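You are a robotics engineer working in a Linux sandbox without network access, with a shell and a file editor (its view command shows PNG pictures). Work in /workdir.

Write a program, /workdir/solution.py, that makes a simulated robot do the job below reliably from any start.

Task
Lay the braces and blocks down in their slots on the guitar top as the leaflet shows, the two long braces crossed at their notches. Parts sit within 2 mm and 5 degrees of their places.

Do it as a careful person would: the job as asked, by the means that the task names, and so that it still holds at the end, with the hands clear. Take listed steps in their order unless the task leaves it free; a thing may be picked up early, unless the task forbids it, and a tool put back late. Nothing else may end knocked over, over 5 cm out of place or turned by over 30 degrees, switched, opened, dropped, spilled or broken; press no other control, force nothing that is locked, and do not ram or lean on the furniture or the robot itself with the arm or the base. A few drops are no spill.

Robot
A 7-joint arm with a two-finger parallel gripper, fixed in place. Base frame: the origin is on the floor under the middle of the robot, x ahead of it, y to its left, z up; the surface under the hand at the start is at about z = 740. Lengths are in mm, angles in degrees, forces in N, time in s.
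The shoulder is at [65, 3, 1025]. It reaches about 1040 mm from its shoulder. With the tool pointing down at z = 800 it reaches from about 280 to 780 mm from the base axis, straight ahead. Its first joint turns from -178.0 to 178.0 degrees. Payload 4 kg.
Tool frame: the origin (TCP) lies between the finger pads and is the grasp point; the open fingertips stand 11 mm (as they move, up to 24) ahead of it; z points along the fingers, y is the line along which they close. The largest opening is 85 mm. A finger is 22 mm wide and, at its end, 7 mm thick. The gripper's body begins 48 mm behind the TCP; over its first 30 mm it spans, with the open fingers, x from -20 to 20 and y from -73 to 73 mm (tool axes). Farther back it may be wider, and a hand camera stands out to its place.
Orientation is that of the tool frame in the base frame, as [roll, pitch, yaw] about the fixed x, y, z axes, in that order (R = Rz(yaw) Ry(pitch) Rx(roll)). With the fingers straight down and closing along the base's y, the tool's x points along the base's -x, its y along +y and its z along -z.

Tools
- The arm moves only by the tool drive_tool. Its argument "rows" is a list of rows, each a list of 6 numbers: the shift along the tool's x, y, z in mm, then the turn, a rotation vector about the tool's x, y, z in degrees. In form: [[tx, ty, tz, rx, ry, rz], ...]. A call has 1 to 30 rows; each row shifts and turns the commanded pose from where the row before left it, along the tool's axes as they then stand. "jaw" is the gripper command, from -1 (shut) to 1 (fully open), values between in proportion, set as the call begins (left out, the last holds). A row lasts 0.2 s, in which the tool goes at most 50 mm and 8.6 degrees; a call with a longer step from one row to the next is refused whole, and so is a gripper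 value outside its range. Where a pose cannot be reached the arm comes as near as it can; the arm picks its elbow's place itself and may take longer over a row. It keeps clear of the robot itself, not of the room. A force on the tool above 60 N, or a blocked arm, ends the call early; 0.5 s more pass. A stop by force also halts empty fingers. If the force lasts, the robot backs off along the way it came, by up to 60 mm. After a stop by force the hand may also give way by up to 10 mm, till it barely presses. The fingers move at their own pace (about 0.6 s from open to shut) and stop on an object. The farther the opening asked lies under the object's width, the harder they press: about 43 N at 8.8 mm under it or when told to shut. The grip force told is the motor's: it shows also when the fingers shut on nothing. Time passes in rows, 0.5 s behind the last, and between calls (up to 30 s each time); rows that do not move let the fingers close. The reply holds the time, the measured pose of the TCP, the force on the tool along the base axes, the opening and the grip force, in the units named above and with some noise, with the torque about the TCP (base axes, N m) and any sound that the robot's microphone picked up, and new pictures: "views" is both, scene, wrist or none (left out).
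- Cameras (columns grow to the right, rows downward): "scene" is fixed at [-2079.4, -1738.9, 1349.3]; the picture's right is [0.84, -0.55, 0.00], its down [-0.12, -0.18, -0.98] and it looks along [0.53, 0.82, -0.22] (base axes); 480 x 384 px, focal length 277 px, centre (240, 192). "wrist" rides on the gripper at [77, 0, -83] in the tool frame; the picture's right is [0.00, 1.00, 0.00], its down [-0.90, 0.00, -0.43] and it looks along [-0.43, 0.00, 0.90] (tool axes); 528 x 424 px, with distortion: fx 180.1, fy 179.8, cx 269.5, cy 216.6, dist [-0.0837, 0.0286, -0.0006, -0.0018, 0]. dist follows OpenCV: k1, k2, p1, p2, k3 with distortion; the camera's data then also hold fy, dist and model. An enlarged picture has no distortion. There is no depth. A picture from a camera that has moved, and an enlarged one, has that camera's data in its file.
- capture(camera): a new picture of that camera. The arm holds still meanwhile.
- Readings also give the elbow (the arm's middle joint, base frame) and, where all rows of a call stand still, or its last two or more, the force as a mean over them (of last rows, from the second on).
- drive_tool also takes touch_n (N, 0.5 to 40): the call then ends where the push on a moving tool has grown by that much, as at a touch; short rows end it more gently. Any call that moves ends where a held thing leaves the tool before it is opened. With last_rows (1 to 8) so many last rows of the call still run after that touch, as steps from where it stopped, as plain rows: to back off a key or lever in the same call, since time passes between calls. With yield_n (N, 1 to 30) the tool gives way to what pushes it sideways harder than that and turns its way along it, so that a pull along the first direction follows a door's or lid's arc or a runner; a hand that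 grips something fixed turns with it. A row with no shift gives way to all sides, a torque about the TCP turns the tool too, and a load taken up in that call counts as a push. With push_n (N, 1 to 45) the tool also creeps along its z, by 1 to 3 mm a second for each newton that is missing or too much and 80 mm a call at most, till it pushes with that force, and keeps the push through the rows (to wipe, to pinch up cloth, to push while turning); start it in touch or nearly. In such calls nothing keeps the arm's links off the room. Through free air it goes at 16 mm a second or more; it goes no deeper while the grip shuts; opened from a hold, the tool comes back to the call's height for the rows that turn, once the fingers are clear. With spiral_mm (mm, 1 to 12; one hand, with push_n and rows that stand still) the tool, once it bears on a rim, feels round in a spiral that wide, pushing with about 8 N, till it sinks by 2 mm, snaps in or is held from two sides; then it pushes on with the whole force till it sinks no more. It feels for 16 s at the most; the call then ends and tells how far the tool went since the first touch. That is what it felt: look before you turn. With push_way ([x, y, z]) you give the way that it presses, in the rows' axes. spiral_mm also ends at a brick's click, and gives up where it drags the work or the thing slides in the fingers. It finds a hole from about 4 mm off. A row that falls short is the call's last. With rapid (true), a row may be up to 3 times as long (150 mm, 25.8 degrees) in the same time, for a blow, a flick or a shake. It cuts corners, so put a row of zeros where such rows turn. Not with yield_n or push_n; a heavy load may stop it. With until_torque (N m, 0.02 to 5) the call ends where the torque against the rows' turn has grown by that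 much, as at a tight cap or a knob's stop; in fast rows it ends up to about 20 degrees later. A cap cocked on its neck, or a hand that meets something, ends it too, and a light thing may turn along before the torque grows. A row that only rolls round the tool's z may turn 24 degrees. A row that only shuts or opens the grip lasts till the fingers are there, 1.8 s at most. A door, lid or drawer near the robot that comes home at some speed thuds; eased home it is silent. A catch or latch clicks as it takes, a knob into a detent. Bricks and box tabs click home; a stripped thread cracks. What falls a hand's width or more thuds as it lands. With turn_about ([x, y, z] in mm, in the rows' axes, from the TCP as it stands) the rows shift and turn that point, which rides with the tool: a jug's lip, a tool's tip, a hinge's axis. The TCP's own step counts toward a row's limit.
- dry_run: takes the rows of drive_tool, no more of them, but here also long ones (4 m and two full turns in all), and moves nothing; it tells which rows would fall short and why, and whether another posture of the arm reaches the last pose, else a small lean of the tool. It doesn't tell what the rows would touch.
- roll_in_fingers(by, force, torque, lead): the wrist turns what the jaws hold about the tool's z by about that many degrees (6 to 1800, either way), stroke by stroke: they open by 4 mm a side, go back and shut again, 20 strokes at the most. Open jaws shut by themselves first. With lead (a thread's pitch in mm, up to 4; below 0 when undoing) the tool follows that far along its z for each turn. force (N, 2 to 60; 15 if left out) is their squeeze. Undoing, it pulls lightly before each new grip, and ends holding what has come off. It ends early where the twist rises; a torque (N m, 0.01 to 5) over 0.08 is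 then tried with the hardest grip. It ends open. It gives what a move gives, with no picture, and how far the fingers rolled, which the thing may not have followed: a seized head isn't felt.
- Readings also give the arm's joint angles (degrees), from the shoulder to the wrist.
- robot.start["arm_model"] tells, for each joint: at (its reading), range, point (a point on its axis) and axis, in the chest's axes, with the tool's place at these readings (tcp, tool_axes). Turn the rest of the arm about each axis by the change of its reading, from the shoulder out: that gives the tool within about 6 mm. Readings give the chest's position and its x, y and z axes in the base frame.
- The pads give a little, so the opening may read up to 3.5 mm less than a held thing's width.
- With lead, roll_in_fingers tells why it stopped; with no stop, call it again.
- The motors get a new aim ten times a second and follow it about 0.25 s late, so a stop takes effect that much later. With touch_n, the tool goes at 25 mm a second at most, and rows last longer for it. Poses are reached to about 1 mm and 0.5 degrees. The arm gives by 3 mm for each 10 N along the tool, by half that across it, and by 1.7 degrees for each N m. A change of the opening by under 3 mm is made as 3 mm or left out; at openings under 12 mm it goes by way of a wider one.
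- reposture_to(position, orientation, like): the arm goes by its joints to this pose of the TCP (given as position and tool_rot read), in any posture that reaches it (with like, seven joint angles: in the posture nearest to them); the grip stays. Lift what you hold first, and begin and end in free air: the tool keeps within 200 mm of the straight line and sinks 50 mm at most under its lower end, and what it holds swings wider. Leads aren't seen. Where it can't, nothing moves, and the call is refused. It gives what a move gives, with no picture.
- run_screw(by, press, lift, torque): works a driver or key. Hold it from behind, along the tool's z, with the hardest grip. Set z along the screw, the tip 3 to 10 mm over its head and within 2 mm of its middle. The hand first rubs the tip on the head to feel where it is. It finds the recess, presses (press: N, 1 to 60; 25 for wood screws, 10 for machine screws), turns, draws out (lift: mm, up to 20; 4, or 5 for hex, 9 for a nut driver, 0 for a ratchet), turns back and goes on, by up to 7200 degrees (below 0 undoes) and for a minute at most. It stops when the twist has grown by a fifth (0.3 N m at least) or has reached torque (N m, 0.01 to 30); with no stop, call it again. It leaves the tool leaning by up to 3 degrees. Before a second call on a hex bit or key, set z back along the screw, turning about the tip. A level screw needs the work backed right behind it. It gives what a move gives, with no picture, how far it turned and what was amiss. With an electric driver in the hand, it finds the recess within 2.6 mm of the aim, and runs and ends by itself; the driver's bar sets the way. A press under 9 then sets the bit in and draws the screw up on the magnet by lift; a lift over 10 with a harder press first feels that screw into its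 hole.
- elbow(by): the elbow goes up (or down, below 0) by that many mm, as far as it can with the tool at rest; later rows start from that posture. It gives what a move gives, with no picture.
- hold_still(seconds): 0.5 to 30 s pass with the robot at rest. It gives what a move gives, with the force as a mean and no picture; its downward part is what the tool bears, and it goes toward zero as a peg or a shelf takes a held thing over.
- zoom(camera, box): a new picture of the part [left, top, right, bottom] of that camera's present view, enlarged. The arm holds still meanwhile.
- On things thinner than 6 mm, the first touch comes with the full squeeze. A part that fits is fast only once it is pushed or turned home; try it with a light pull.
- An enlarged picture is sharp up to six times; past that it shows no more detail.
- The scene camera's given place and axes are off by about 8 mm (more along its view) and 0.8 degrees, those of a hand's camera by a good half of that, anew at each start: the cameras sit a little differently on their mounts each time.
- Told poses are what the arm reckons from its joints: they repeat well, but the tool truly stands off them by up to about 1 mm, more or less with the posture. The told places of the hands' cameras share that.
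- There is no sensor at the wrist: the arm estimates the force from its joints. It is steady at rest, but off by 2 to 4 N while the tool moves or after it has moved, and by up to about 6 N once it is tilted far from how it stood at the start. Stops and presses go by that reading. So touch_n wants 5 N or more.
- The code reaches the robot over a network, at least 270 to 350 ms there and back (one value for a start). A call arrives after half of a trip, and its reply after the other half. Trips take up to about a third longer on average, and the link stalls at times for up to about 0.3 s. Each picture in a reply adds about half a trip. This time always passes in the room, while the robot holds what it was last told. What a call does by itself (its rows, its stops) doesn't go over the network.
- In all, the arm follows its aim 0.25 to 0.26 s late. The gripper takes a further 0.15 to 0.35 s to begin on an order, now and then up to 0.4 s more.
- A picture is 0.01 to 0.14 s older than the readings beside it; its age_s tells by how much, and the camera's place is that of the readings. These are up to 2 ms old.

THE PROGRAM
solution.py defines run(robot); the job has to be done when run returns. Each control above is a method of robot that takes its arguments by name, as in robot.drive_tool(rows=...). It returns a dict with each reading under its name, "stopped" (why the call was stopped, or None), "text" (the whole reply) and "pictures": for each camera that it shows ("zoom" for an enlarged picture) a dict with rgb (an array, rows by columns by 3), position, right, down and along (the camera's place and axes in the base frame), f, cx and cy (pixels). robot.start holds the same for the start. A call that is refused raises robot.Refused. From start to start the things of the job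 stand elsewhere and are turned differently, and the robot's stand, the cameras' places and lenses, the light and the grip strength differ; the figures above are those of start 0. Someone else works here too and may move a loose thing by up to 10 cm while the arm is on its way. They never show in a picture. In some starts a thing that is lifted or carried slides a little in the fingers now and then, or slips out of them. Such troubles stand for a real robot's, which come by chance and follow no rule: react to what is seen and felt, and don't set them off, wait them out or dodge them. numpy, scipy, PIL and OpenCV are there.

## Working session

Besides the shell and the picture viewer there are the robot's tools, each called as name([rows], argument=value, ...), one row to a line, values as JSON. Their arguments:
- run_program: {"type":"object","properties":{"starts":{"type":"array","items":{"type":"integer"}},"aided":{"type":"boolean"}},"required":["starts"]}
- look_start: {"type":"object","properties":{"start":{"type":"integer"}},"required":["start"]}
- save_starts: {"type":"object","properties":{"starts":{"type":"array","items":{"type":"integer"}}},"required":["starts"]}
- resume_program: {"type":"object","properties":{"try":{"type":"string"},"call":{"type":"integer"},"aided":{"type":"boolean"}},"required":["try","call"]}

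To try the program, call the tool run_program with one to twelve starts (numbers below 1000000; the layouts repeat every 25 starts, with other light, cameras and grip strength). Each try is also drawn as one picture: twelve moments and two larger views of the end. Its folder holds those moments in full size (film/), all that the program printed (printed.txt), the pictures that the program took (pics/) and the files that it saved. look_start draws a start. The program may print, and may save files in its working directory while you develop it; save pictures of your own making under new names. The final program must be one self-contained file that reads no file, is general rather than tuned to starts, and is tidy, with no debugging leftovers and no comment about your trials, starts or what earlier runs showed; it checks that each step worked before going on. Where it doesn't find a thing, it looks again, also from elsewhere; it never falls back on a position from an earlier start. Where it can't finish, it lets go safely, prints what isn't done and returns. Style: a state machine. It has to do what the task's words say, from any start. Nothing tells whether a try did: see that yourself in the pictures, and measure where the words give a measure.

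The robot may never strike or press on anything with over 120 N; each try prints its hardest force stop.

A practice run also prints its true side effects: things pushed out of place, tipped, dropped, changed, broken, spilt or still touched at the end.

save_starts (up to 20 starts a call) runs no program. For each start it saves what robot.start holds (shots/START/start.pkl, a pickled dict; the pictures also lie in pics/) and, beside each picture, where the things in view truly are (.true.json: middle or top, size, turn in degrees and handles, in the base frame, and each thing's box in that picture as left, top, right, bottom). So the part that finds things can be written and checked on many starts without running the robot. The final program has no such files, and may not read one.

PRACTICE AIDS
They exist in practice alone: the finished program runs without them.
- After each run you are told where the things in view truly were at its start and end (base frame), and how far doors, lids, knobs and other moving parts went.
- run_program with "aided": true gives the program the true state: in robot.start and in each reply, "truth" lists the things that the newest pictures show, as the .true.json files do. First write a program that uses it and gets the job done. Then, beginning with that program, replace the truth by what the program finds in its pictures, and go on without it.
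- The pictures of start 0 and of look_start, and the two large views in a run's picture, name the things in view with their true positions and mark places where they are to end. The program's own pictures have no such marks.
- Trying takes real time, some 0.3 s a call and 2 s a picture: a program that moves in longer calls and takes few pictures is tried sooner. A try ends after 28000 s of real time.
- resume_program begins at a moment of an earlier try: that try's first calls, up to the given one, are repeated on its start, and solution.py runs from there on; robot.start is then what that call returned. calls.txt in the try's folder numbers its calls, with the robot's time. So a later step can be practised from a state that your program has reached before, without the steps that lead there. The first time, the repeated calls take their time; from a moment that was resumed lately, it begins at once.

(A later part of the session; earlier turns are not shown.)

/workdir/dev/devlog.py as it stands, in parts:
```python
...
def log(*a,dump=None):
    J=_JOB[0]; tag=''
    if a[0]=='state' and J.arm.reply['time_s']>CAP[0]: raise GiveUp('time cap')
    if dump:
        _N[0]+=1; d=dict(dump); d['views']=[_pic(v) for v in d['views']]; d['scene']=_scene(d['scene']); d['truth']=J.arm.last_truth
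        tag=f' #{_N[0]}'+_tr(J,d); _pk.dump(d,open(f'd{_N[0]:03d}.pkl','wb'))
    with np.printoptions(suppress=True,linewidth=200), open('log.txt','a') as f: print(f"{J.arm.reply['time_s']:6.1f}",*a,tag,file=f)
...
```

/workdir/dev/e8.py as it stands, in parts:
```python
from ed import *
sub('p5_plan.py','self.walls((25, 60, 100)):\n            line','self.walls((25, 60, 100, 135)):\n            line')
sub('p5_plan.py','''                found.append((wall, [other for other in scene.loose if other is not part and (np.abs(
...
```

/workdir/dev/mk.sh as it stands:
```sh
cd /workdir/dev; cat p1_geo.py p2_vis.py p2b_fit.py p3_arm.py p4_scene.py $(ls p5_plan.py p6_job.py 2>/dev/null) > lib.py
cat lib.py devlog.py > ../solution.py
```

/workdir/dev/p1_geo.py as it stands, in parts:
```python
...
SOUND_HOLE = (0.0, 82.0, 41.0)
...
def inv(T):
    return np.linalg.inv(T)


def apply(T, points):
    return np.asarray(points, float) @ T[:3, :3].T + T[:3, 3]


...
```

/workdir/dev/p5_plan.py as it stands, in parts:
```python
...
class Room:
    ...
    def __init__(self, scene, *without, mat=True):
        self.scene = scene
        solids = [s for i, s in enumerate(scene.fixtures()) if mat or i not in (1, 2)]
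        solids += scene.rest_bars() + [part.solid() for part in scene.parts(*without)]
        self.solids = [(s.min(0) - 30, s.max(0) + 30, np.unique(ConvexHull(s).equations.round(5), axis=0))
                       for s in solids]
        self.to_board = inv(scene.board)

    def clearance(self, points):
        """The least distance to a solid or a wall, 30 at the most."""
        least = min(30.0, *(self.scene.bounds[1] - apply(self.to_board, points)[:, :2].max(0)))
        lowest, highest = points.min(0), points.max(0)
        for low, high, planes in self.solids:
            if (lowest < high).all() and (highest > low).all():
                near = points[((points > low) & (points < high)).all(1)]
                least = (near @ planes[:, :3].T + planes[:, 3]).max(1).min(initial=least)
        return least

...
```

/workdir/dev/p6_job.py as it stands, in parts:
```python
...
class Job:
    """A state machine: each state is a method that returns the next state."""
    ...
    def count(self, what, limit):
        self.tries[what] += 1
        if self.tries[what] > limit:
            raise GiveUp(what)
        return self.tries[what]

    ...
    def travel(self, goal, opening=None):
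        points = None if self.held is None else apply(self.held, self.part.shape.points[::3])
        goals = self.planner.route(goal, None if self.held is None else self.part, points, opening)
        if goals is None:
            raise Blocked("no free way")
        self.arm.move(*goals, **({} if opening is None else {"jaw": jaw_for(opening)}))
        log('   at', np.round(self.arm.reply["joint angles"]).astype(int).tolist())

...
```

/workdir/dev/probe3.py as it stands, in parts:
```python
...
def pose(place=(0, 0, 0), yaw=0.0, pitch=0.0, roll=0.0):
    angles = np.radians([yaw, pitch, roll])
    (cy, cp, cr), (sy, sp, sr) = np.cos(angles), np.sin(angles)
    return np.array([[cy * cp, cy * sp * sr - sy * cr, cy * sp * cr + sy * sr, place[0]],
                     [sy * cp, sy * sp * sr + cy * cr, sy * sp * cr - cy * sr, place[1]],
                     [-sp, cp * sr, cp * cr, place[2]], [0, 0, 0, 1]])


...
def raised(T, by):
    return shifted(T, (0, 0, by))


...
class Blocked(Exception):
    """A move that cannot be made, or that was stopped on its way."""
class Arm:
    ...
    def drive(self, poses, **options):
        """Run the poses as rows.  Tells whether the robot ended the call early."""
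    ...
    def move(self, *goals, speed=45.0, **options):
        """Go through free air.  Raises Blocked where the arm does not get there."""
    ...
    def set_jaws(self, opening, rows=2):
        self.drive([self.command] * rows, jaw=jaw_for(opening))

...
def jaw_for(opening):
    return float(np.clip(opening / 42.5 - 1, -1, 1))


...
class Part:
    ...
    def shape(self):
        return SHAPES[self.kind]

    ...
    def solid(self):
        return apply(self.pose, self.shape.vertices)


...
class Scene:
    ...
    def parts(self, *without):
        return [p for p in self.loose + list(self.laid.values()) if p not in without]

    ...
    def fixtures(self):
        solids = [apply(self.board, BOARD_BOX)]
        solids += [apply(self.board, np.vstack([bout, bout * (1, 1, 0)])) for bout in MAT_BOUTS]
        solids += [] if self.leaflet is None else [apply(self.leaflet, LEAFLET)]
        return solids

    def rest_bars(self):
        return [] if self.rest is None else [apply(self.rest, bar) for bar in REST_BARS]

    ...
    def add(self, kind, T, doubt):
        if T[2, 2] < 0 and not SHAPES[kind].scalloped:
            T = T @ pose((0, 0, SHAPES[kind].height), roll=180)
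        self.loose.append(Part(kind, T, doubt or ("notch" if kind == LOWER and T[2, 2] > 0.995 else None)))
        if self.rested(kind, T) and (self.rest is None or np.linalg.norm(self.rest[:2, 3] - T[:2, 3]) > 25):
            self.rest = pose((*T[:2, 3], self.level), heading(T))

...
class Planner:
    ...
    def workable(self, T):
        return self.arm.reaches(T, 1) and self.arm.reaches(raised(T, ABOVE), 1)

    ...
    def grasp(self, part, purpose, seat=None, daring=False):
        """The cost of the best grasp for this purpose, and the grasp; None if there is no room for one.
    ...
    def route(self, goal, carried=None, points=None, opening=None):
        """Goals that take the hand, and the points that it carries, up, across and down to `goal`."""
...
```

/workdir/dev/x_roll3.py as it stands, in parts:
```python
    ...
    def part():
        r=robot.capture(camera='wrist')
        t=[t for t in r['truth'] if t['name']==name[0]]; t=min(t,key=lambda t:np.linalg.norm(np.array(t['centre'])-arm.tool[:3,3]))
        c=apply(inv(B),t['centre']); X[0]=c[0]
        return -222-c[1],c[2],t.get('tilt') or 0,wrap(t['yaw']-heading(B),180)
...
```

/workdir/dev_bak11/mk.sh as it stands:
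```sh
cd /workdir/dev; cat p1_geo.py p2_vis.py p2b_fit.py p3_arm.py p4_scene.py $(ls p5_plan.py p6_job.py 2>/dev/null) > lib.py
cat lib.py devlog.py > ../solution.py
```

View /tmp/m137.png

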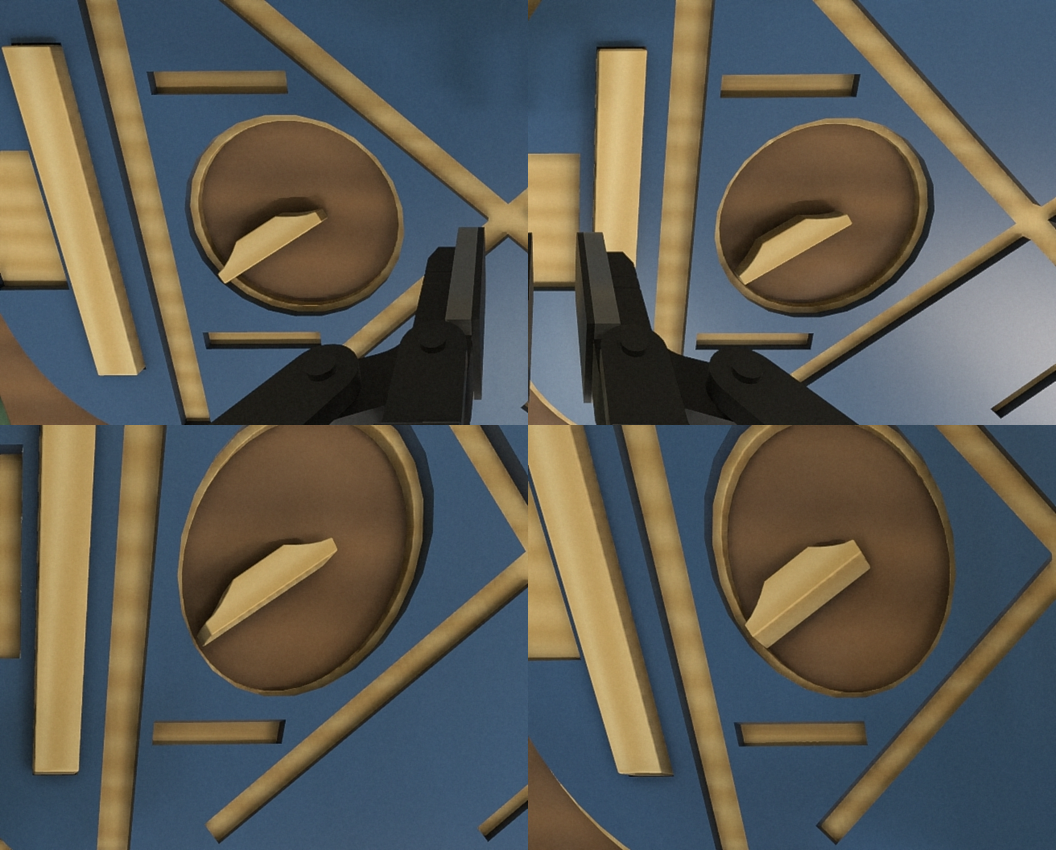

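```bash
cd /workdir/dev; sed -n 1,38p p1_geo.py; grep -n "HOLE" p*.py | grep -v probe; cat p4_scene.py
```

```text
"""Lay the braces and blocks into the template on the guitar top, in the leaflet's order.

The hand camera is calibrated on the template.  Each part is then found on the bench, gripped,
measured in the fingers, lined up over its slot, felt home, let go and looked at again.

The states are the methods of `Job`, at the end of this file:
    find_template > calibrate > survey > choose
    choose > select > approach > grip > carry > rest_on_rim or cross > lower > release > press_home > check > choose
    choose > review > choose > finish
A part that is lost, has fallen over or is hemmed in goes by way of recover, search, examine,
clear_template, stand_up, make_room, push and set_down, and from there back to choose.

Lengths are in mm, angles in degrees, poses are 4 x 4 matrices in the base frame.
"""
import collections
import contextlib
import copy
import functools
import itertools

import cv2
import numpy as np
from scipy import ndimage
from scipy.spatial import ConvexHull
from scipy.spatial.transform import Rotation

# ------------------------------------------------------------------ the kit
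# Board frame: origin on the bench under the mat's middle, x away from the robot, y to the neck.
BENCH_Z = 740.0
BOARD_HALF, BOARD_SHIFT, BOARD_TOP = (162.0, 224.5), 3.0, 12.0
MAT_TOP, SLOT_DEPTH, SLOT_PLAY = 18.7, 3.7, 0.8
SLOT_FLOOR = MAT_TOP - SLOT_DEPTH
MAT_OUTLINE = [(-202.5, 0), (-200, 36), (-190, 75), (-170, 107), (-150, 123), (-120, 136),
               (-90, 140), (-60, 138), (-30, 130), (0, 117), (30, 104), (55, 100), (80, 102),
               (110, 106), (135, 108), (160, 102), (180, 87), (195, 66), (203, 42), (206, 0)]
SOUND_HOLE = (0.0, 82.0, 41.0)
SCREWS = list(itertools.product((-146.0, 146.0), (-205.5, 211.5)))
NOTCH_AT, NOTCH_WIDTH = 15.0, 10.8
p1_geo.py:36:SOUND_HOLE = (0.0, 82.0, 41.0)
p4_scene.py:60:    return disc(*SOUND_HOLE[:2], SOUND_HOLE[2] + wider, height)


# ------------------------------------------------------------------ what lies on the bench
CELL = 1.5
GRID = np.stack(np.meshgrid(np.arange(-330, 620, CELL), np.arange(-760, 760, CELL), indexing="ij"), -1)


class Part:
    """A brace or block.  `doubt` names what is still to be looked at: its stance or its notch."""

    def __init__(self, kind, T, doubt=None):
        self.kind, self.pose, self.doubt = kind, T, doubt

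    @property
    def shape(self):
        return SHAPES[self.kind]

    @property
    def middle(self):
        return apply(self.pose, (0, 0, self.shape.height / 2))

    @property
    def level(self):
        return np.abs(self.pose[2, :3]).max() > 0.995

    def solid(self):
        return apply(self.pose, self.shape.vertices)


def stance(part):
    """A frame under the part's middle with z upwards, and the part's axes along its x, y and z."""
    turn = part.pose[:3, :3]
    up = int(np.abs(turn[2]).argmax())
    axes = [axis for axis in range(3) if axis != up] + [up]
    frame = np.eye(4)
    frame[:3, 0], frame[:3, 2] = turn[:, axes[0]], turn[:, up] * np.sign(turn[2, up])
    frame[:3, 1] = np.cross(frame[:3, 2], frame[:3, 0])
    frame[:3, 3] = part.middle - frame[:3, 2] * part.shape.size[up] / 2
    return frame, axes


def laid_flat(part, height):
    """The part's pose if it lay at this height on the face that is most nearly underneath."""
    frame, _ = stance(part)
    return pose((*part.middle[:2], height), heading(frame)) @ inv(frame) @ part.pose


def bare_bench(view):
    """The pixels that show the green bench."""
    green = (view.woodiness < -0.06) & (view.blueness < -0.02) & (view.brightness > 20)
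    level = np.median(view.woodiness[green]) if green.mean() > 0.02 else -0.16
    return (view.woodiness < 0.25 * level + 0.01) & (view.woodiness < -0.02) & (view.blueness < 0)


def disc(x, y, radius, height):
    return np.array([apply(pose((x, y, height), angle), (radius, 0, 0)) for angle in range(0, 360, 10)])


def sound_hole(wider, height):
    return disc(*SOUND_HOLE[:2], SOUND_HOLE[2] + wider, height)


@functools.lru_cache(maxsize=None)
def plain_map(own_slot):
    """The distance from the board's wood on a grid of millimetres round the board's middle."""
    plain = np.ones((600, 600), np.uint8)
    polygons = [(BOARD_BOX[[0, 2, 6, 4]] * 1.02, 0), (MAT_POLYGON * 0.985, 1), (sound_hole(0, MAT_TOP), 0)]
    polygons += [(slot_outline(slot), 0) for slot in range(len(SLOTS)) if slot != own_slot]
    for points, value in polygons:
        cv2.fillPoly(plain, [np.rint((points[:, 1::-1] + 300) * 16).astype(np.int32)], value, cv2.LINE_8, 4)
    return cv2.distanceTransform(plain, cv2.DIST_L2, 3)


def match_footprint(worth, size):
    """The best place for a rectangle on a map of worths: score, cell, angle and the cells under it."""
    rows, cols = worth.shape
    spread, best = int(np.hypot(*size) / 2) + 1, (-np.inf, (0, 0), 0.0)
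    if size[0] > 1.8 * np.hypot(rows, cols):
        return (*best, np.zeros(worth.shape, bool))

    def footprint(along_rows, along_cols, angle):
        offsets = np.stack(np.meshgrid(along_rows, along_cols, indexing="ij"), -1)
        return (np.abs(offsets @ pose(yaw=angle)[:2, :2]) <= size / 2).all(-1)

    steps = np.arange(-spread, spread + 1)
    for angle in np.arange(0, 180, min(10.0, 200 / size[0])):
        model = footprint(steps, steps, angle).astype(np.float32)
        match = cv2.filter2D(worth, -1, model * size.prod() / model.sum(), borderType=cv2.BORDER_CONSTANT)
        _, score, _, (col, row) = cv2.minMaxLoc(cv2.blur(match, (3, 3)))
        best = max(best, (score, (row, col), angle))
    score, (row, col), angle = best
    return (*best, footprint(np.arange(rows) - row, np.arange(cols) - col, angle))


def poses_in_lump(shape, points):
    """Rough poses of a part that fills about the space of these points."""
    middle = points.mean(0)
    if shape.length > 3 * max(shape.width, shape.height):
        axis = np.linalg.eigh(np.cov(points.T))[1][:, -1]
        middle = middle + axis * np.percentile((points - middle) @ axis, [2, 98]).mean()
        yaw, pitch = np.degrees([np.arctan2(axis[1], axis[0]), -np.arcsin(axis[2])])
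        angles = [(yaw, pitch, roll) for roll in range(0, 360 if shape.scalloped else 180, 45)]
    else:
        angles = [(yaw, *tilt) for yaw in range(0, 180, 30) for tilt in ((0, 0), (0, 45), (0, 90), (0, 135), (90, 0))]
    return [pose(middle, *turn) @ pose((0, 0, -shape.height / 2)) for turn in angles]


class Scene:
    """The board and its hue, the bench's bounds in the board frame, the leaflet and the parts."""

    def __init__(self, board):
        self.board, self.level = board, board[2, 3]
        self.bounds = self.leaflet = self.rest = self.hue = None
        self.loose, self.laid = [], {}

    def parts(self, *without):
        return [p for p in self.loose + list(self.laid.values()) if p not in without]

    def unlay(self, slot):
        """Count a laid part as loose again, and as one to be looked at."""
        self.loose.append(self.laid.pop(slot))
        self.loose[-1].doubt = "stance"

    def missing(self):
        """The kinds of which a part is neither laid nor known on the bench; long braces count alike."""
        def tally(kinds):
            return collections.Counter(LOWER if kind == UPPER else kind for kind in kinds)

        return sorted(tally(slot[0] for slot in SLOTS) - tally(part.kind for part in self.parts()))

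    def fixtures(self):
        solids = [apply(self.board, BOARD_BOX)]
        solids += [apply(self.board, np.vstack([bout, bout * (1, 1, 0)])) for bout in MAT_BOUTS]
        solids += [] if self.leaflet is None else [apply(self.leaflet, LEAFLET)]
        return solids

    def rest_bars(self):
        return [] if self.rest is None else [apply(self.rest, bar) for bar in REST_BARS]

    def covered(self, view, *without, margin=2.0):
        """The pixels that the fingers, the plate's rest or known parts take up."""
        mask = view.paint([] if PLATE in self.missing() else self.rest_bars(), grow=2)
        for part in without:
            mask &= ~view.paint_part(part.kind, part.pose)
        mask |= view.fingers(margin)
        for part in self.parts(*without):
            if view.faces(part.solid()):
                mask |= view.paint_part(part.kind, part.pose, grow=2)
        return mask

    def off_bench(self, view, solids):
        """The pixels that show these solids, or what lies beyond the bench."""
        mask = view.paint([solid for solid in solids if view.faces(solid)], grow=2)
        at = apply(inv(self.board), view.on_level(self.level))[:, :2]
        return mask | ~((at > self.bounds[0] + 5) & (at < self.bounds[1] - 3)).all(1).reshape(mask.shape)

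    def on_board(self, points):
        from_middle = np.abs(apply(inv(self.board), points)[..., :2] - (0, BOARD_SHIFT))
        return (from_middle < np.array(BOARD_HALF) - 3).all(-1).any()

    def on_bench(self, points, margin):
        return (apply(inv(self.board), points)[:, :2] > self.bounds[0] + margin).all()

    def lies_flat(self, part):
        """Whether the part lies on the bench with one of its faces."""
        return part.level and part.solid()[:, 2].min() < self.level + 2

    def pale(self, view):
        """The pixels that may look like light wood: the guitar top's, and the board's edge."""
        def flat(polygons, grow=0):
            return view.paint(faces=[apply(self.board, polygon) for polygon in polygons], grow=grow)

        low = BOARD_TOP / MAT_TOP
        edge = flat([MAT_POLYGON * (1.075, 1.04, height) for height in (low, 1)], 2)
        edge &= ~flat([MAT_POLYGON * (0.985, 0.99, 1)])
        edge |= view.paint(self.fixtures()[:1], grow=3) & ~flat([BOARD_BOX[[1, 3, 7, 5]] * (0.975, 0.985, 1)])
        hole = flat([sound_hole(1.5, MAT_TOP)], 1)
        hole &= ~(flat([sound_hole(-6, BOARD_TOP)]) & flat([sound_hole(-6, MAT_TOP)]))
        floors, rims = (flat([slot_outline(slot, SLOT_PLAY, height) for slot in range(len(SLOTS))], 1)
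                        for height in (0, SLOT_DEPTH))
        return edge | hole | floors & rims | flat([disc(x, y, 7, BOARD_TOP) for x, y in SCREWS], 1)

    def plain(self, points, own_slot=None):
        """How far points at the mat's height keep off any wood of the board, in mm."""
        cells = np.rint(apply(inv(self.board), points)[:, :2] + 300).astype(int).clip(0, 599)
        return plain_map(own_slot)[cells[:, 0], cells[:, 1]]

    def wooden(self, view, own_slot=None):
        """The pixels in which wood of the board may show, against which a part does not stand out."""
        return (self.plain(view.on_level(self.level + MAT_TOP), own_slot) < 1.5).reshape(view.warm.shape)

    # -------------------------------------------------------------- the fixed things
    def votes(self, views, masks, height, cells=GRID):
        """For each cell of the grid at this height, how many views have it in their masks."""
        points = apply(self.board, np.dstack([cells, np.full(cells.shape[:2], height)]))
        counts = np.zeros((len(masks[0]),) + cells.shape[:2], np.uint8)
        for view, own in zip(views, masks):
            pixels = view.project(points).astype(np.float32)
            for count, mask in zip(counts, own):
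                count += cv2.remap(mask.astype(np.uint8), pixels, None, cv2.INTER_NEAREST)
        return counts

    def map_bench(self, views):
        """Find the board's hue, the bench's edges and the leaflet."""
        self.hue = np.median(np.concatenate([
            view.hue[view.paint(self.fixtures()[:1]) & ~view.paint(self.fixtures()[1:3], grow=4) & ~view.fingers()]
            for view in views]))
        masks = [(bare_bench(view) & ~view.fingers(), ~view.fingers()) for view in views]
        green, seen = self.votes(views, masks, 0.0)
        bare = cv2.morphologyEx((green > 0).astype(np.uint8), cv2.MORPH_OPEN, np.ones((7, 7), np.uint8)) > 0
        spans = [np.flatnonzero(bare.sum(1 - axis) > 60)[[0, -1]] for axis in (0, 1)]
        self.bounds = np.array([GRID[i, j] for i, j in zip(*spans)])
        within = ((GRID > self.bounds[0]) & (GRID < self.bounds[1])).all(-1) & (GRID[..., 0] > BOARD_HALF[0] + 5)
        taken = np.where(within & (seen > 0), np.where(bare, -1.0, 1.0), 0.0).astype(np.float32)
        size, best = int(560 / CELL), (0.0, None)
        local = (np.stack(np.meshgrid(*[np.arange(size)] * 2, indexing="ij"), -1) - size // 2) * CELL
        for angle in np.arange(-30, 30.1, 1.0):
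            x, y = np.moveaxis(local @ pose(yaw=angle)[:2, :2], -1, 0)
            depth = np.minimum(x + LEAFLET_HALF[0], LEAFLET_HALF[1] - np.abs(y))
            model = (np.sign(depth) * (np.abs(depth) < 20) * (x < 40)).astype(np.float32)
            match = cv2.filter2D(taken, -1, model, borderType=cv2.BORDER_CONSTANT) / np.abs(model).sum()
            _, score, _, (col, row) = cv2.minMaxLoc(match)
            if score > max(best[0], 0.5):
                best = score, self.board @ pose((*GRID[row, col], 0), angle)
        self.leaflet = best[1]

    # -------------------------------------------------------------- the parts
    def evidence(self, view, *without):
        """The view, where it can tell nothing, where it shows wood and where the bare bench."""
        unknown = self.covered(view, *without) | self.off_bench(view, self.fixtures())
        bare = bare_bench(view)
        return view, unknown, ~unknown & ~bare & (view.warm > 0), ~unknown & bare

    def evidence_by_hue(self, view, dark, *without):
        """The like for a dark or a light part that may lie anywhere, also on the template."""
        brown = view.paint(self.fixtures()[:1], grow=3) & ~view.paint(faces=[apply(self.board, MAT_POLYGON)])
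        brown |= view.paint([apply(self.board, sound_hole(1.5, MAT_TOP))], grow=1)
        tinted = view.hue > self.hue + 0.05 * brown if dark else view.hue < self.hue - 0.06
        tinted &= (view.yellow > 0.08 * view.brightness + 3) & ~bare_bench(view)
        tinted = ndimage.binary_opening(tinted, np.ones((3, 3)))
        hidden = self.covered(view, *without) | self.off_bench(view, self.fixtures()[3:] + self.rest_bars())
        unknown = hidden if dark else hidden | self.pale(view)
        grown = ndimage.binary_dilation(tinted)
        return view.showing(grown if dark else tinted), unknown, tinted & ~unknown, ~grown & ~hidden

    def settled(self, kind, T):
        """T, raised as far as the part would else be sunk into the mat."""
        points = apply(T, SHAPES[kind].points)
        within = (np.abs(apply(inv(self.board), points)[:, :2]) < BOARD_HALF).all(1)
        lowest = points[within & (self.plain(points) > 2), 2].min(initial=np.inf)
        return raised(T, np.clip(self.level + MAT_TOP - lowest, 0, 3))

    def rested(self, kind, T):
        """Whether a part at T is the bridge plate on its rest."""
        return kind == PLATE and T[2, 3] > self.level + 5 and T[2, 2] > 0.995 and not self.on_board(T[:3, 3])

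    def judge(self, evidence, kind, T, reaches=(5, 3, 1.5), askew=False):
        """Fit a loose part: its pose, the area of wood that it explains, and its truth (0 to 1)."""
        shape = SHAPES[kind]
        evidence = [e for e in evidence if e[0].inside(e[0].project(apply(T, shape.points[::9]))).any()]
        on_rest = self.rested(kind, T) and PLATE in self.missing()

        def bars(view, T):
            return view.paint([apply(raised(T, -REST_HEIGHT), bar) for bar in REST_BARS] if on_rest else [])

        up = np.abs(T[2, :3]) > 0.8
        sights = [(view, unknown | bars(view, T) & ~view.paint_part(kind, T)) for view, unknown, _, _ in evidence]
        T, share = fit_part(sights, kind, T, np.where(np.r_[~up, up] | askew, 8, FIXED), reaches)
        right = wrong = 0.0
        points = apply(T, (shape.points[::3] - (0, 0, shape.height / 2)) * 0.8 + (0, 0, shape.height / 2))
        seen = np.zeros(len(points), bool)
        for view, _, wood, bare in evidence:
            mask = view.paint_part(kind, T) | bars(view, T)
            area = (np.linalg.norm(T[:3, 3] - view.eye) / view.focal[0]) ** 2
            right, wrong = right + area * (mask & wood).sum(), wrong + area * (mask & bare).sum()
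            seen |= view.inside(view.project(points)) & view.lookup(wood, view.project(points))
        borne = (apply(inv(self.board), points)[:, :2] > self.bounds[0] + 4).all(1).mean() > 0.6
        worth = (right - wrong) * (0.5 + share) * (0.6 + 0.4 * seen.mean())
        return T, worth * borne, min(share + 0.3, 1.0) * right / (right + wrong + 1e-6) * borne

    def restings(self, fallen):
        """The ways in which the missing parts may rest: kind, pose over the bench, size."""
        for kind in self.missing():
            shape, turns = SHAPES[kind], [np.eye(4)]
            if fallen:
                turns += [pose(roll=roll) for roll in ((90, -90, 180) if shape.scalloped else (90,))]
                turns += [pose(pitch=90)] if "block" in kind else []
            for turn in turns:
                low, high = np.sort(apply(turn, shape.corners[[0, -1]]), 0)
                yield kind, shifted(turn, -np.r_[(low + high)[:2] / 2, low[2]]), high - low
            if kind == PLATE:
                yield kind, pose((0, 0, REST_HEIGHT)), shape.size + (0, 0, REST_HEIGHT)

    def guesses(self, views, masks, window, patch, fallen, floor=0.0):
        """The parts and poses whose footprints fit into a patch of the grid at this height, the fullest first."""
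        cells, found = GRID[window], []
        wood, bare, dark = self.votes(views, masks, floor + 3.0, cells)
        for kind, resting, size in self.restings(fallen):
            clear = bare + (0 if SHAPES[kind].scalloped else self.votes(views, masks, floor + size[2] - 2, cells)[1])
            worth = np.where(clear > 0, -1.0, 1.0 * patch).astype(np.float32)
            score, cell, angle, under = match_footprint(worth, size[:2] / CELL)
            is_dark = dark[under].sum() > 0.4 * wood[under].sum()
            if score > 0.35 * size[:2].prod() / CELL ** 2 and is_dark == SHAPES[kind].dark:
                found.append((score, kind, self.board @ pose((*cells[cell], floor), angle) @ resting))
        found.sort(key=lambda guess: -guess[0])
        return [(kind, T) for score, kind, T in found if score > 0.3 * found[0][0]]

    def drop_moved(self, views):
        """Forget the loose parts whose places these views show without them."""
        for part in list(self.loose):
            points = apply(part.pose, part.shape.points[::5])
            evidence = [self.evidence(view, part) for view in views
                        if view.faces(points) and view.inside(view.project(points), 8).mean() > 0.3]
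            if any((~view.lookup(unknown, view.project(points))).mean() > 0.3 for view, unknown, _, _ in evidence):
                T, _, truth = self.judge(evidence, part.kind, part.pose, reaches=(2, 1.5))
                if truth < 0.75 or np.linalg.norm(T[:3, 3] - part.pose[:3, 3]) > 3:
                    self.loose.remove(part)

    def find_parts(self, views, fallen, close=False):
        """Add the missing parts that explain the wood in these views.  They may have `fallen` over."""
        while self.missing():
            evidence, fits = [self.evidence(view) for view in views], []
            masks = [(wood, cv2.erode(bare.astype(np.uint8), np.ones((2, 2), np.uint8)), wood & (view.hue > self.hue))
                     for view, _, wood, bare in evidence]
            wood, bare, _ = self.votes(views, masks, 3.0)
            _, labels, stats, _ = cv2.connectedComponentsWithStats(((wood > 0) & (bare == 0)).astype(np.uint8))
            for label in np.flatnonzero(stats[1:, 4] * CELL ** 2 > 80) + 1:
                left, top, width, height = stats[label, :4]
                window = np.s_[max(top - 8, 0):top + height + 8, max(left - 8, 0):left + width + 8]
                guesses = self.guesses(views, masks, window, labels[window] == label, fallen)
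                fits += self.best_fit(evidence, guesses, fallen)
            if not fits:
                break
            for kind, T, _, _ in sorted(fits, key=lambda fit: -fit[3]):
                if kind in self.missing():
                    self.add(kind, T, "stance" if fallen and not close else None)

    def best_fit(self, evidence, guesses, fallen):
        """The fit that explains most, as a list of one or none.  A fallen part may lean on something."""
        fits = sorted(((kind, *self.judge(evidence, kind, T)) for kind, T in guesses), key=lambda fit: -fit[2])
        if fallen and fits and fits[0][3] < (0.8 if fits[0][0] == PLATE else 0.95):
            for kind, T, _, _ in fits[:3]:
                T, area, truth = self.judge(evidence, kind, T, (6, 4, 3, 1.5), askew=True)
                if -2 < apply(T, SHAPES[kind].vertices)[:, 2].min() - self.level < 20:
                    fits.append((kind, T, area / 1.15, truth))
        return sorted((fit for fit in fits if fit[3] > 0.7), key=lambda fit: -fit[2])[:1]

    def add(self, kind, T, doubt):
        if T[2, 2] < 0 and not SHAPES[kind].scalloped:
            T = T @ pose((0, 0, SHAPES[kind].height), roll=180)
        self.loose.append(Part(kind, T, doubt or ("notch" if kind == LOWER and T[2, 2] > 0.995 else None)))
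        if self.rested(kind, T) and (self.rest is None or np.linalg.norm(self.rest[:2, 3] - T[:2, 3]) > 25):
            self.rest = pose((*T[:2, 3], self.level), heading(T))

    # -------------------------------------------------------------- parts that have gone astray
    def hull(self, evidence, heights, cells, least):
        """The points, and their labels, of lumps that `least` views show as wood and none as bare."""
        masks = [(wood, bare) for _, _, wood, bare in evidence]
        counts = np.array([self.votes([e[0] for e in evidence], masks, height, cells) for height in heights])
        solid = (counts[:, 0] >= least) & (counts[:, 1] == 0)
        layer, row, col = np.nonzero(solid)
        labels = ndimage.label(solid, np.ones((3, 3, 3)))[0][solid]
        return np.c_[cells[row, col], np.asarray(heights)[layer]], labels

    def traces(self, views, least):
        """Where `least` views show wood of a missing part's colour: that colour and a place, the plainest first."""
        found = []
        for dark in {SHAPES[kind].dark for kind in self.missing()}:
            evidence = [self.evidence_by_hue(view, dark) for view in views]
            points, labels = self.hull(evidence, range(3, 46, 6), GRID, least)
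            found += [(size, dark, apply(self.board, points[labels == label].mean(0)))
                      for label, size in enumerate(np.bincount(labels)) if size > 12]
        return [(dark, place) for _, dark, place in sorted(found, key=lambda trace: -trace[0])]

    def in_slots(self, place, kinds):
        """The ways in which parts of these kinds may lie in an empty slot at this place."""
        for slot, kind, roll in itertools.product(set(range(len(SLOTS))) - set(self.laid), kinds, (0, 90, -90)):
            seat, hollow, shape = slot_pose(self.board, slot), SHAPES[SLOTS[slot][0]], SHAPES[kind]
            (x, y, _), room = apply(inv(seat), place), (hollow.length - shape.length) / 2
            fits = room >= 0 and shape.size[2 if roll else 1] < hollow.width + 2 * SLOT_PLAY
            if fits and abs(x) < hollow.length / 2 and abs(y) < hollow.width / 2 + 8:
                T = seat @ pose((np.clip(x, -room, room), 0, 0), roll=roll) @ pose((0, 0, -shape.height / 2))
                yield kind, laid_flat(Part(kind, T), seat[2, 3])

    def stray_guesses(self, evidence, dark, place, kinds):
        """Rough poses for parts of these kinds, from the lumps of wood round a place and from their footprints."""
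        reach = max(0.75 * SHAPES[kind].length + 25 for kind in kinds)
        middle = apply(inv(self.board), place)[:2] - GRID[0, 0]
        low, high = np.clip((middle + [[-reach], [reach]]) / CELL, 0, None).astype(int)
        window, views = np.s_[low[0]:high[0] + 1, low[1]:high[1] + 1], [e[0] for e in evidence]
        masks = [(wood, bare, wood & dark) for _, _, wood, bare in evidence]
        patch = self.votes(views, masks, MAT_TOP + 3, GRID[window])[0] > 0
        guesses = self.guesses(views, masks, window, patch, True, MAT_TOP) + list(self.in_slots(place, kinds))
        points, labels = self.hull(evidence, np.arange(1, 90, 2.0), GRID[window], 2)
        sizes = np.bincount(labels, minlength=1)
        if sizes.max() > 30:
            big = sizes[labels] > 0.15 * sizes.max()
            points, labels = apply(self.board, points[big]), labels[big]
            nearest = labels == labels[np.linalg.norm(points - place, axis=1).argmin()]
            lumps = [points] if nearest.all() else [points, points[nearest]]
            guesses += [(kind, T) for kind in kinds for lump in lumps for T in poses_in_lump(SHAPES[kind], lump)]
        return guesses

    def find_stray(self, views, dark, place, guesses, least=0.7):
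        """Add the missing part that lies, in whatever pose, at this place, if it fits that well at `least`."""
        kinds = [kind for kind in self.missing() if SHAPES[kind].dark == dark]
        evidence = [self.evidence_by_hue(view, dark) for view in views]
        guesses = guesses + self.stray_guesses(evidence, dark, place, kinds)
        fits = [(kind, *self.judge(evidence, kind, T, (9, 6, 4), askew=True)) for kind, T in guesses if kind in kinds]
        fits = [(kind, *self.judge(evidence, kind, T, (4, 3, 2, 1.5), askew=True))
                for kind, T, _, _ in sorted(fits, key=lambda fit: -fit[2])[:6]]
        for kind, T, _, _ in sorted(fits, key=lambda fit: -fit[2])[:2]:
            flat = laid_flat(Part(kind, T), self.level + MAT_TOP)
            if abs(flat[2, 3] - T[2, 3]) < 5:
                T, area, truth = self.judge(evidence, kind, flat, (3, 2, 1.5))
                fits.append((kind, T, 1.1 * area, truth))
        log('   strays', [(k[:5], round(a), round(float(t), 2)) for k, _, a, t in fits])
        fits = [fit for fit in fits if fit[3] > least and fit[2] > 0.3 * SHAPES[fit[0]].size[:2].prod()]
        if fits:
            kind, T, _, _ = max(fits, key=lambda fit: fit[2])
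            aside = np.linalg.norm((T[:3, 3] - place)[:2]) > 30
            self.add(kind, self.settled(kind, T), "stance" if aside else None)
```

```bash
cd /workdir/dev; sed -n 420,525p p6_job.py
```

```text
            second, best = np.argsort(open_share)[-2:]
            if open_share[best] > open_share[second] + 0.25:
                (part.kind, part.pose), part.doubt = options[best], None
                return self.choose
        self.count("the long braces cannot be told apart", 6)
        scene.loose.remove(part)
        return self.choose

    def approach(self):
        """Look at the part from over it, and come down round it."""
        arm = self.arm
        self.count(f"the {SLOTS[self.slot][0]} would not go into slot {self.slot + 1}", 24)
        self.planner.failed.append(self.grasp.tool)
        change = self.sight(self.grasp.tool, self.grasp.opening)
        if change is None:
            self.planner.failed.pop()
            return self.choose
        deeper = self.grasp.purpose == LAY and self.part.kind != PLATE and self.tries["empty grips", self.slot] > 1
        tool = raised(change @ self.grasp.tool, -1.0 * deeper)
        arm.move(raised(tool, ABOVE - 12))
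        if arm.descend(tool, (7, 4, 0)):
            arm.feel(tool, 7, 3)
        log('   down', untwist(inv(tool) @ arm.tool).round(2), arm.reply["stopped"])
        if arm.tool[2, 3] < tool[2, 3] + 1.5:
            off_its_rest = self.part.kind == PLATE and not self.scene.rested(PLATE, self.part.pose)
            return self.feel_ground if off_its_rest or self.scene.on_board(self.part.middle) else self.grip
        points = apply(inv(arm.tool) @ self.part.pose, self.part.shape.points)
        deep_enough = points[np.abs(points[:, 0]) < FINGER_HALF, 2].min(initial=99) < tip_length(self.grasp.width) - 4
        arm.move(raised(arm.tool, 0.8 if deep_enough else ABOVE))
        self.part.doubt = None if deep_enough else "stance"
        return self.grip if deep_enough else self.choose

    def feel_ground(self):
        """Feel what a thin or stray part lies on, so that the fingertips close just over that."""
        arm, grasp = self.arm, self.grasp
        if arm.feel(raised(arm.tool, -3), 7, 1):
            growth = tip_length(grasp.width) - tip_length(grasp.opening)
            arm.move(raised(arm.tool, growth + (0.6 if grasp.purpose == LAY else 0.0)))
        return self.grip

    def grip(self):
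        arm, part, grasp = self.arm, self.part, self.grasp
        arm.set_jaws(0, 3)
        log('   grip', arm.opening, arm.reply["gripper_force"], arm.reply["force"])
        held, axis = squared(inv(arm.tool) @ part.pose, part.shape, arm.opening)
        width = part.shape.size[axis] if grasp.purpose == MOVE else grasp.width
        widest = min(width + (6 if grasp.purpose == MOVE else 2), grasp.opening - 2)
        if not max(width - 3.5, 1.0) < arm.opening < widest:
            self.tries["empty grips", self.slot] += 1
            self.let_go(grasp.opening)
            part.doubt = "stance"
            return self.choose
        self.planner.failed.clear()
        self.grasp, self.held, self.sightings = grasp._replace(width=width), held, 0
        if grasp.purpose != LAY:
            return self.set_down
        self.held = held @ pose(yaw=90 * (axis == 0))
        self.measure_held(self.look_at(part.solid()), (2, 1.5, 1))
        return self.carry

    # -------------------------------------------------------------- states: laying it
    def carry(self):
        """Bring the part beside its slot, and see both in one picture."""
        arm, part = self.arm, self.part
        laying = self.planner.laying(part, self.held, self.seat_of(self.slot), self.grasp.width)
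        self.sightings += 1
        if laying is None or self.sightings > 3:
            return self.set_down
        seat = laying[1]
        self.travel(self.planner.hover(part, self.held, seat))
        part.pose = arm.tool @ self.held
        view = self.look_at(part.solid(), apply(seat, part.shape.corners))
        self.measure_held(view, (5, 3, 1.5, 1))
        self.seat = self.drift(view) @ seat
        return {PLATE: self.lower, UPPER: self.cross}.get(part.kind, self.rest_on_rim)

    def rest_on_rim(self):
        """Rest the part on the mat by its slot, which levels it and tells how low it hangs."""
        arm, part = self.arm, self.part
        rest = self.planner.on_rim(part, self.held, self.seat, self.grasp.width)
        arm.move(raised(rest, HOVER - 6) @ inv(self.held))
        height = self.touch_down(rest, 7, 1.2)
        self.held = inv(arm.tool) @ raised(arm.tool @ self.held, -height)
        return self.lower if abs(height) < 1.2 else self.lift_off

    def cross(self):
        """Lower the upper brace into the notch, turned a little for more play.

        It is lifted between tries, since sliding it along would roll the lower brace over."""
        arm, height = self.arm, self.part.shape.height
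        turn, clear = pose((NOTCH_AT, 0, 0), -3) @ pose((-NOTCH_AT, 0, 0)), height + 3
        self.crossed = True
        arm.move(raised(self.seat @ turn, HOVER - 6) @ inv(self.held))
        for along, across in NOTCH_TRIES:
            T = self.seat @ pose((along, across, 0)) @ turn
            self.hop(T, clear)
            goal = raised(T, SLOT_DEPTH + 1) @ inv(self.held)
            for over in (6, 0):
                arm.trust(0.7)
                if arm.feel(raised(goal, over), 7, 2):
                    break
            log('   peck', along, across, untwist(inv(T @ inv(self.held)) @ arm.tool).round(2), arm.reply["force"], bool(arm.reply["stopped"]))
            if arm.tool[2, 3] < goal[2, 3] + 1:
                self.seat = self.seat @ pose((0.6 * along, 0.6 * across, 0))
                return self.lower
            clear = arm.tool[2, 3] - goal[2, 3] + SLOT_DEPTH + 5.5
```

```bash
cd /workdir/dev; python3 - <<'EOF'
t=open('p5_plan.py').read()
old=t[t.index("        solids = [s for i, s in enumerate(scene.fixtures()) if mat"):t.index("        self.to_board = inv(scene.board)\n")]
new='''        solids = scene.fixtures() + scene.rest_bars() + [part.solid() for part in scene.parts(*without)]
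        self.solids = [(s.min(0) - 30, s.max(0) + 30, np.unique(ConvexHull(s).equations.round(5), axis=0), i in (1, 2))
                       for i, s in enumerate(solids) if mat or i not in (1, 2)]
        self.hole = apply(scene.board, (*SOUND_HOLE[:2], 0))[:2]
'''
t=t.replace(old,new)
old='''        for low, high, planes in self.solids:
'''
assert t.count(old)==1
t=t.replace(old,'''        for low, high, planes, is_mat in self.solids:
''')
old='''                least = (near @ planes[:, :3].T + planes[:, 3]).max(1).min(initial=least)
'''
assert t.count(old)==1
t=t.replace(old,'''                gaps = (near @ planes[:, :3].T + planes[:, 3]).max(1)
                if is_mat:
                    gaps = np.maximum(gaps, SOUND_HOLE[2] - HOLE_LEDGE - np.hypot(*(near[:, :2] - self.hole).T))
                least = gaps.min(initial=least)
''')
open('p5_plan.py','w').write(t)
t=open('p1_geo.py').read()
t=t.replace("SOUND_HOLE = (0.0, 82.0, 41.0)\n","SOUND_HOLE, HOLE_LEDGE = (0.0, 82.0, 41.0), 3.0\n")
open('p1_geo.py','w').write(t)
EOF
cat hook_drop.py; cat lg.sh odd.sh; awk '{print $1,$2,$4}' ../runs/075_start137/calls.txt | sed -n '225,300p' | tr '\n' ';'
```

```text
# ---- drop hook
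_carry=Job.carry; _DROPPED=set(); _RNG=[]
def carry(self):
    arm,part=self.arm,self.part
    if not _RNG: _RNG.append(np.random.default_rng(int(abs(self.scene.board[0,3]*1000))%100000)); _RNG.append(DROP_SLOTS(_RNG[0]))
    rng=_RNG[0]
    if self.slot in _DROPPED or self.slot not in _RNG[1]: return _carry(self)
    _DROPPED.add(self.slot); mode=rng.choice(['travel','travel','hover','low'])
    laying=self.planner.laying(part,self.held,self.seat_of(self.slot),self.grasp.width)
    if laying is None: return _carry(self)
    goal=self.planner.hover(part,self.held,laying[1]); jaw=jaw_for(self.grasp.width+8)
    if mode=='travel':
        poses=arm.path(self.planner.route(goal,part,apply(self.held,part.shape.points[::3])))
        over=[i for i,T in enumerate(poses) if self.scene.on_board((T@self.held)[:3,3])]
        i=max(1,min(rng.choice(over)-3,len(poses)-4)); arm.drive(poses[:i]); arm.drive(poses[i:i+4],jaw=jaw)
    else:
        self.travel(goal)
        if mode=='low': arm.move(raised(laying[1],rng.uniform(6,12)+(9 if part.kind==UPPER else 0))@pose((*rng.uniform(-3,3,2),0))@inv(self.held))
        arm.drive([arm.command]*3,jaw=jaw)
    arm.move(raised(arm.tool,50)); arm.set_jaws(0,3)
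    log('HOOK',self.slot,mode)
    raise Blocked('hook')
Job.carry=carry
_choose=Job.choose
def choose(self):
    if STOP_AT in self.scene.laid: return None
    return _choose(self)
Job.choose=choose
#!/bin/sh
# usage: lg.sh run [pattern]
grep -vE "   at |state (choose|approach|grip|carry|rest_on_rim|lower|release|press_home|check)" /workdir/runs/$1/log.txt | grep -E "${2:-.}" | sed 's/array(//g; s/  */ /g; s/stopped in row \([0-9]*\): the force on the tool changed.*/touch\1/' | cut -c1-${3:-130}
#!/bin/sh
./hh.sh "$@" | grep -v "|rim [-0-9.]* |lower\( s[02]:[-0-9.]*\)* |home [-0-9.]* ok[-0-9.]*\( |read_notch\)\?$" | grep -v "^ |find_template |calibrate$" | sed 's/|review\( ok[-0-9.]*\)*/|review/'
225 439.1 drive_tool;226 439.4 zoom;227 444.2 drive_tool;228 444.6 zoom;229 448.3 drive_tool;230 448.6 zoom;231 453.2 drive_tool;232 453.6 zoom;233 457.2 drive_tool;234 457.5 zoom;235 468.8 drive_tool;236 469.2 zoom;237 471.9 drive_tool;238 472.3 zoom;239 474.8 drive_tool;240 475.2 zoom;241 477.9 drive_tool;242 478.3 zoom;243 482.1 drive_tool;244 482.5 zoom;245 483.9 drive_tool;246 487.4 drive_tool;247 488.5 drive_tool;248 489.6 drive_tool;249 491.5 drive_tool;250 493.6 drive_tool;251 496.2 drive_tool;252 498.1 drive_tool;253 500.3 drive_tool;254 500.7 zoom;255 503.5 drive_tool;256 503.9 zoom;257 506.8 drive_tool;258 507.2 zoom;259 510.0 drive_tool;260 510.4 zoom;261 513.9 drive_tool;262 514.3 zoom;263 517.1 drive_tool;264 517.5 zoom;265 520.5 drive_tool;266 520.8 zoom;267 523.4 drive_tool;268 523.7 zoom;269 527.4 drive_tool;270 527.7 zoom;271 529.1 drive_tool;272 532.6 drive_tool;273 533.6 drive_tool;274 534.7 drive_tool;275 536.6 drive_tool;276 538.4 drive_tool;277 542.3 drive_tool;278 546.5 drive_tool;279 547.6 drive_tool;280 549.5 drive_tool;281 551.4 drive_tool;282 553.5 drive_tool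;283 554.0 zoom;284 556.7 drive_tool;285 557.1 zoom;286 562.1 drive_tool;287 562.5 zoom;288 566.3 drive_tool;289 566.8 zoom;290 571.4 drive_tool;291 571.7 zoom;292 575.4 drive_tool;293 575.9 zoom;294 580.6 drive_tool;295 581.0 zoom;296 585.3 drive_tool;297 585.7 zoom;298 587.2 drive_tool;299 590.6 drive_tool;300 591.9 drive_tool;
```

```bash
cd /workdir/dev; cat > hook_hole.py <<'EOF'
# ---- put parts into the sound hole
_carry=Job.carry; _DROPPED=set(); _RNG=[]; CAP[0]=4500
def carry(self):
    arm,part=self.arm,self.part
    if not _RNG: _RNG.append(np.random.default_rng(int(abs(self.scene.board[0,3]*1000))%100000))
    rng=_RNG[0]
    if self.slot in _DROPPED or self.slot not in DROP_SLOTS: return _carry(self)
    _DROPPED.add(self.slot)
    for _ in range(200):
        r,a=rng.uniform(0,max(44-part.shape.length/2,12)),rng.uniform(0,2*np.pi)
        T=self.scene.board@pose((r*np.cos(a),82+r*np.sin(a),rng.uniform(24,42)+12*(self.slot>9)),rng.uniform(0,360),0,rng.choice([0,0,20,-20]))
        goal=T@inv(self.held)
        if self.planner.workable(goal) and self.planner.route(goal,part,apply(self.held,part.shape.points[::3])) is not None: break
    self.travel(goal)
    arm.drive([arm.command]*3,jaw=jaw_for(self.grasp.width+8))
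    arm.move(raised(arm.tool,50)); arm.set_jaws(0,3)
    log('HOOK',self.slot,round(r))
    raise Blocked('hook')
Job.carry=carry
_choose=Job.choose
def choose(self):
    if STOP_AT in self.scene.laid: return None
    return _choose(self)
Job.choose=choose
EOF
sh mk.sh; cat hh.sh h.sh | head -30
```

```text
#!/bin/sh
./h.sh "$1" ${2:-0} ${3:-9999} ${4:-130} | sed 's/ ih #[0-9]* \[[^]]*\]\( -\?[0-9]* tilt [0-9]*\)\?//g' | cut -c1-${5:-260}
#!/bin/sh
# h.sh run from to [width]: like g.sh but with touch heights folded into one line
python3 - "$@" <<'P'
import sys,re
run,a,b=sys.argv[1],float(sys.argv[2]),float(sys.argv[3]); w=int(sys.argv[4]) if len(sys.argv)>4 else 130
out=[]; cur=''
for l in open(f'../runs/{run}/log.txt'):
    try: t=float(l.split()[0])
    except Exception: continue
    if not a<=t<=b: continue
    s=re.sub(r'\s+',' ',re.sub(r'np.float64|array|[()\']','',l[6:])).strip().replace('-0.,','0,').replace('.,',',').replace('.]',']').replace('[ ','[')
    s=re.sub('; the commanded.*','',s); k=s.split()[0]
    if k in('at','reg','seen','opening','traces','down','arc'): continue
    if k=='sink': cur+=' s%s:%s'%(s.split()[2],('%.1f'%-float(s[s.find('[')+1:].split()[2]))); continue
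    if k=='peck': cur+=' p%.1f'%-float(s[s.find('[')+1:].split()[2]); continue
    if k=='nudge': continue
    if k=='touch': cur+=' %.1f'%-float(s[s.find('[')+1:].split()[2]); continue
    if k=='state':
        n=s.split()[1]
        if n in('choose','select','approach','grip','carry','release','check','examine','recover','clear_template'): continue
        cur+=' |'+{'rest_on_rim':'rim','press_home':'home'}.get(n,n); continue
    if k=='look': cur+=' look'+s[s.rfind(']')+1:]; continue
    if k=='grip': cur+=' grip '+s.split()[1]; continue
    if k=='inhand': cur+=' ih'+re.sub(r' -?0 tilt 0','',s[s.find('#')-1:]).replace('truth ',''); continue
    if k=='check':
        s=s if ' end ' in s else s+' end 0 1'; m=re.match(r'check \[(.*?)\] (\S+) wrong (\d+) (\d+) slot (\d+)',s); v=[abs(float(x)) for x in m[1].split()]
        cur+=' ok'+s.split()[-2] if float(m[2])>.6 and int(m[3])<=int(m[4]) and v[0]<2.5 and v[1]<1.7 and float(s.split()[-2])<2.4 else ' '+s; continue
    if k=='round': cur+=' round '+s[s.find('#'):]; continue
```

resume_program(try="075_start137", call=412, aided=true)

```text
start 137: the program ran to its end; ended at 2122 s after 606 calls; force stops 0; side effects: none; picture: runs/076_start137/film.png
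truly, at the start (base frame, mm): long lower brace middle [140.0, 636.0, 748.0], turned 47.0 degrees; long upper brace middle [513.0, 195.0, 748.0], turned 48.0 degrees; thick brace middle [108.0, 672.0, 749.0], turned 47.0 degrees; tone bar middle [744.0, 209.0, 747.0], turned 172.0 degrees; tone bar middle [652.0, 384.0, 747.0], turned 111.0 degrees; short brace middle [444.0, 51.0, 745.0], turned 43.0 degrees; short brace middle [22.0, 675.0, 745.0], turned 63.0 degrees; short brace middle [76.0, 710.0, 745.0], turned 41.0 degrees; short brace middle [591.0, 213.0, 745.0], turned 62.0 degrees; short brace middle [153.0, 798.0, 745.0], turned 53.0 degrees; flat strip middle [60.0, 804.0, 744.0], turned -171.0 degrees; neck block middle [621.0, 100.0, 760.0], turned -119.0 degrees; tail block middle [626.0, 188.0, 760.0], turned -123.0 degrees; bridge plate middle [-51.0, 551.0, 752.0], turned 52.0 degrees; square cleat middle [487.0, -8.0, 743.0], turned -89.0 degrees; plate rest middle [-51.0, 551.0, 745.0], turned 52.0 degrees
truly, at the end (base frame, mm): 
All braces and blocks lie in their slots.
```

```bash
cd /workdir/dev; ./odd.sh 076_start137 | head -50; (cat lib.py devlog.py; echo "DROP_SLOTS={1,2,3,4,5,6}; STOP_AT=6"; cat hook_hole.py) > ../solution.py
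```

```text
966 level 739.0171417868105 [-1.18 0.15 -2.63 -0.11 -0.4 0.31] |survey
990 found 12 [] #1 |survey
1030 found 13 [flat s 1.00] #2
1041 examined [square cleat, [0.38, 0.92, 0.12], [42, 44, 8]] #3 |search round #5 strays [bridg, 12314, 0.87, bridg, 1 round #6 strays [short, 4510, 0.99, short, 42 round #7 strays [flat , 2437, 0.98, flat , 23
1123 clear bridge plate [0. -61. 15. -1. -14. -179] None |make_room round #8 strays [bridg, 11970, 0.85, bridg, 1
1141 clear short brace [-11. 93. 18. 65. 105. 81] [25. 13. -10. 0] look 1.0 #9 |feel_ground grip 11.1 |set_down -1.4
1178 examined [short brace, [0, 1, -0], [0, -1, -0]] #10 |survey
1206 found 15 [] #11 |search round #13 strays [squar, 2792, 0.91, squar, 27
1251 clear flat strip [-0. 160. 18. -32. 0. -0] None |home -0.1 ok-0.5
1279 clear bridge plate [0. -61. 15. 1. 12. 180] None |make_room round #15 strays [bridg, 12914, 0.9, bridg, 12
1296 clear square cleat [-62. -162. 15. 13. 4. 45] [29. 17. 0. 0] |home -0.0 ok-1.1
1321 clear bridge plate [0. -61. 15. -1. -14. -179] None |home 0.2 ok-0.8 |review
1566 SLOT 7 short brace cost 9.9 [14, 7, 0, 0] lay [180. 0. -0] look 0.99 #35 grip 6.7 ih #36 ih #37 |rim -0.1 |lower s0:2.0 s0:-0.2 |home 0.1 ok-1.1 |stand_up look 0.98 #39 grip 45.9 |set_down 0.7
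1669 examined [short brace, [0, 0, 1], [-4, -3, -0]] #40
1669 SLOT 8 short brace cost 0.2 [19, 7, 0, 0] lay [0. 0. 0] look 0.99 #41 grip 6.7 ih #42 ih #43 |rim 1.3 1.0 |lower s0:3.6 s2:2.1 s0:0.2 |home -0.1 ok-1.4
1879 notch [0.8 0.25 0.26 0.23] #57
1931 notch [0.12 0. 0.15 0.55] #62
1931 SLOT 13 long upper brace cost 2.0 [21, 9, 0, 0] lay [-0. 0. 0] look 1.0 #63 grip 8.9 ih #64 ih #65 |cross p4.0 |lower s0:1.1 s0:-0.5 |home -0.0 ok0.5
2034 SLOT 15 neck block cost 0.3 [40, 28, 0, 0] lay [0. 0. -0] look 0.99 #71 grip 28.1 ih #72 ih #73 |rim 0.2 |lower s0:2.1 s0:0.3 |home 0.1 ok-1.5 |review check [-0.53 -0.54 0.44] 1.0 wrong 0 61 slot 4 end 3.1 5 ok0.4 ok0.1 ok1.6 o
```

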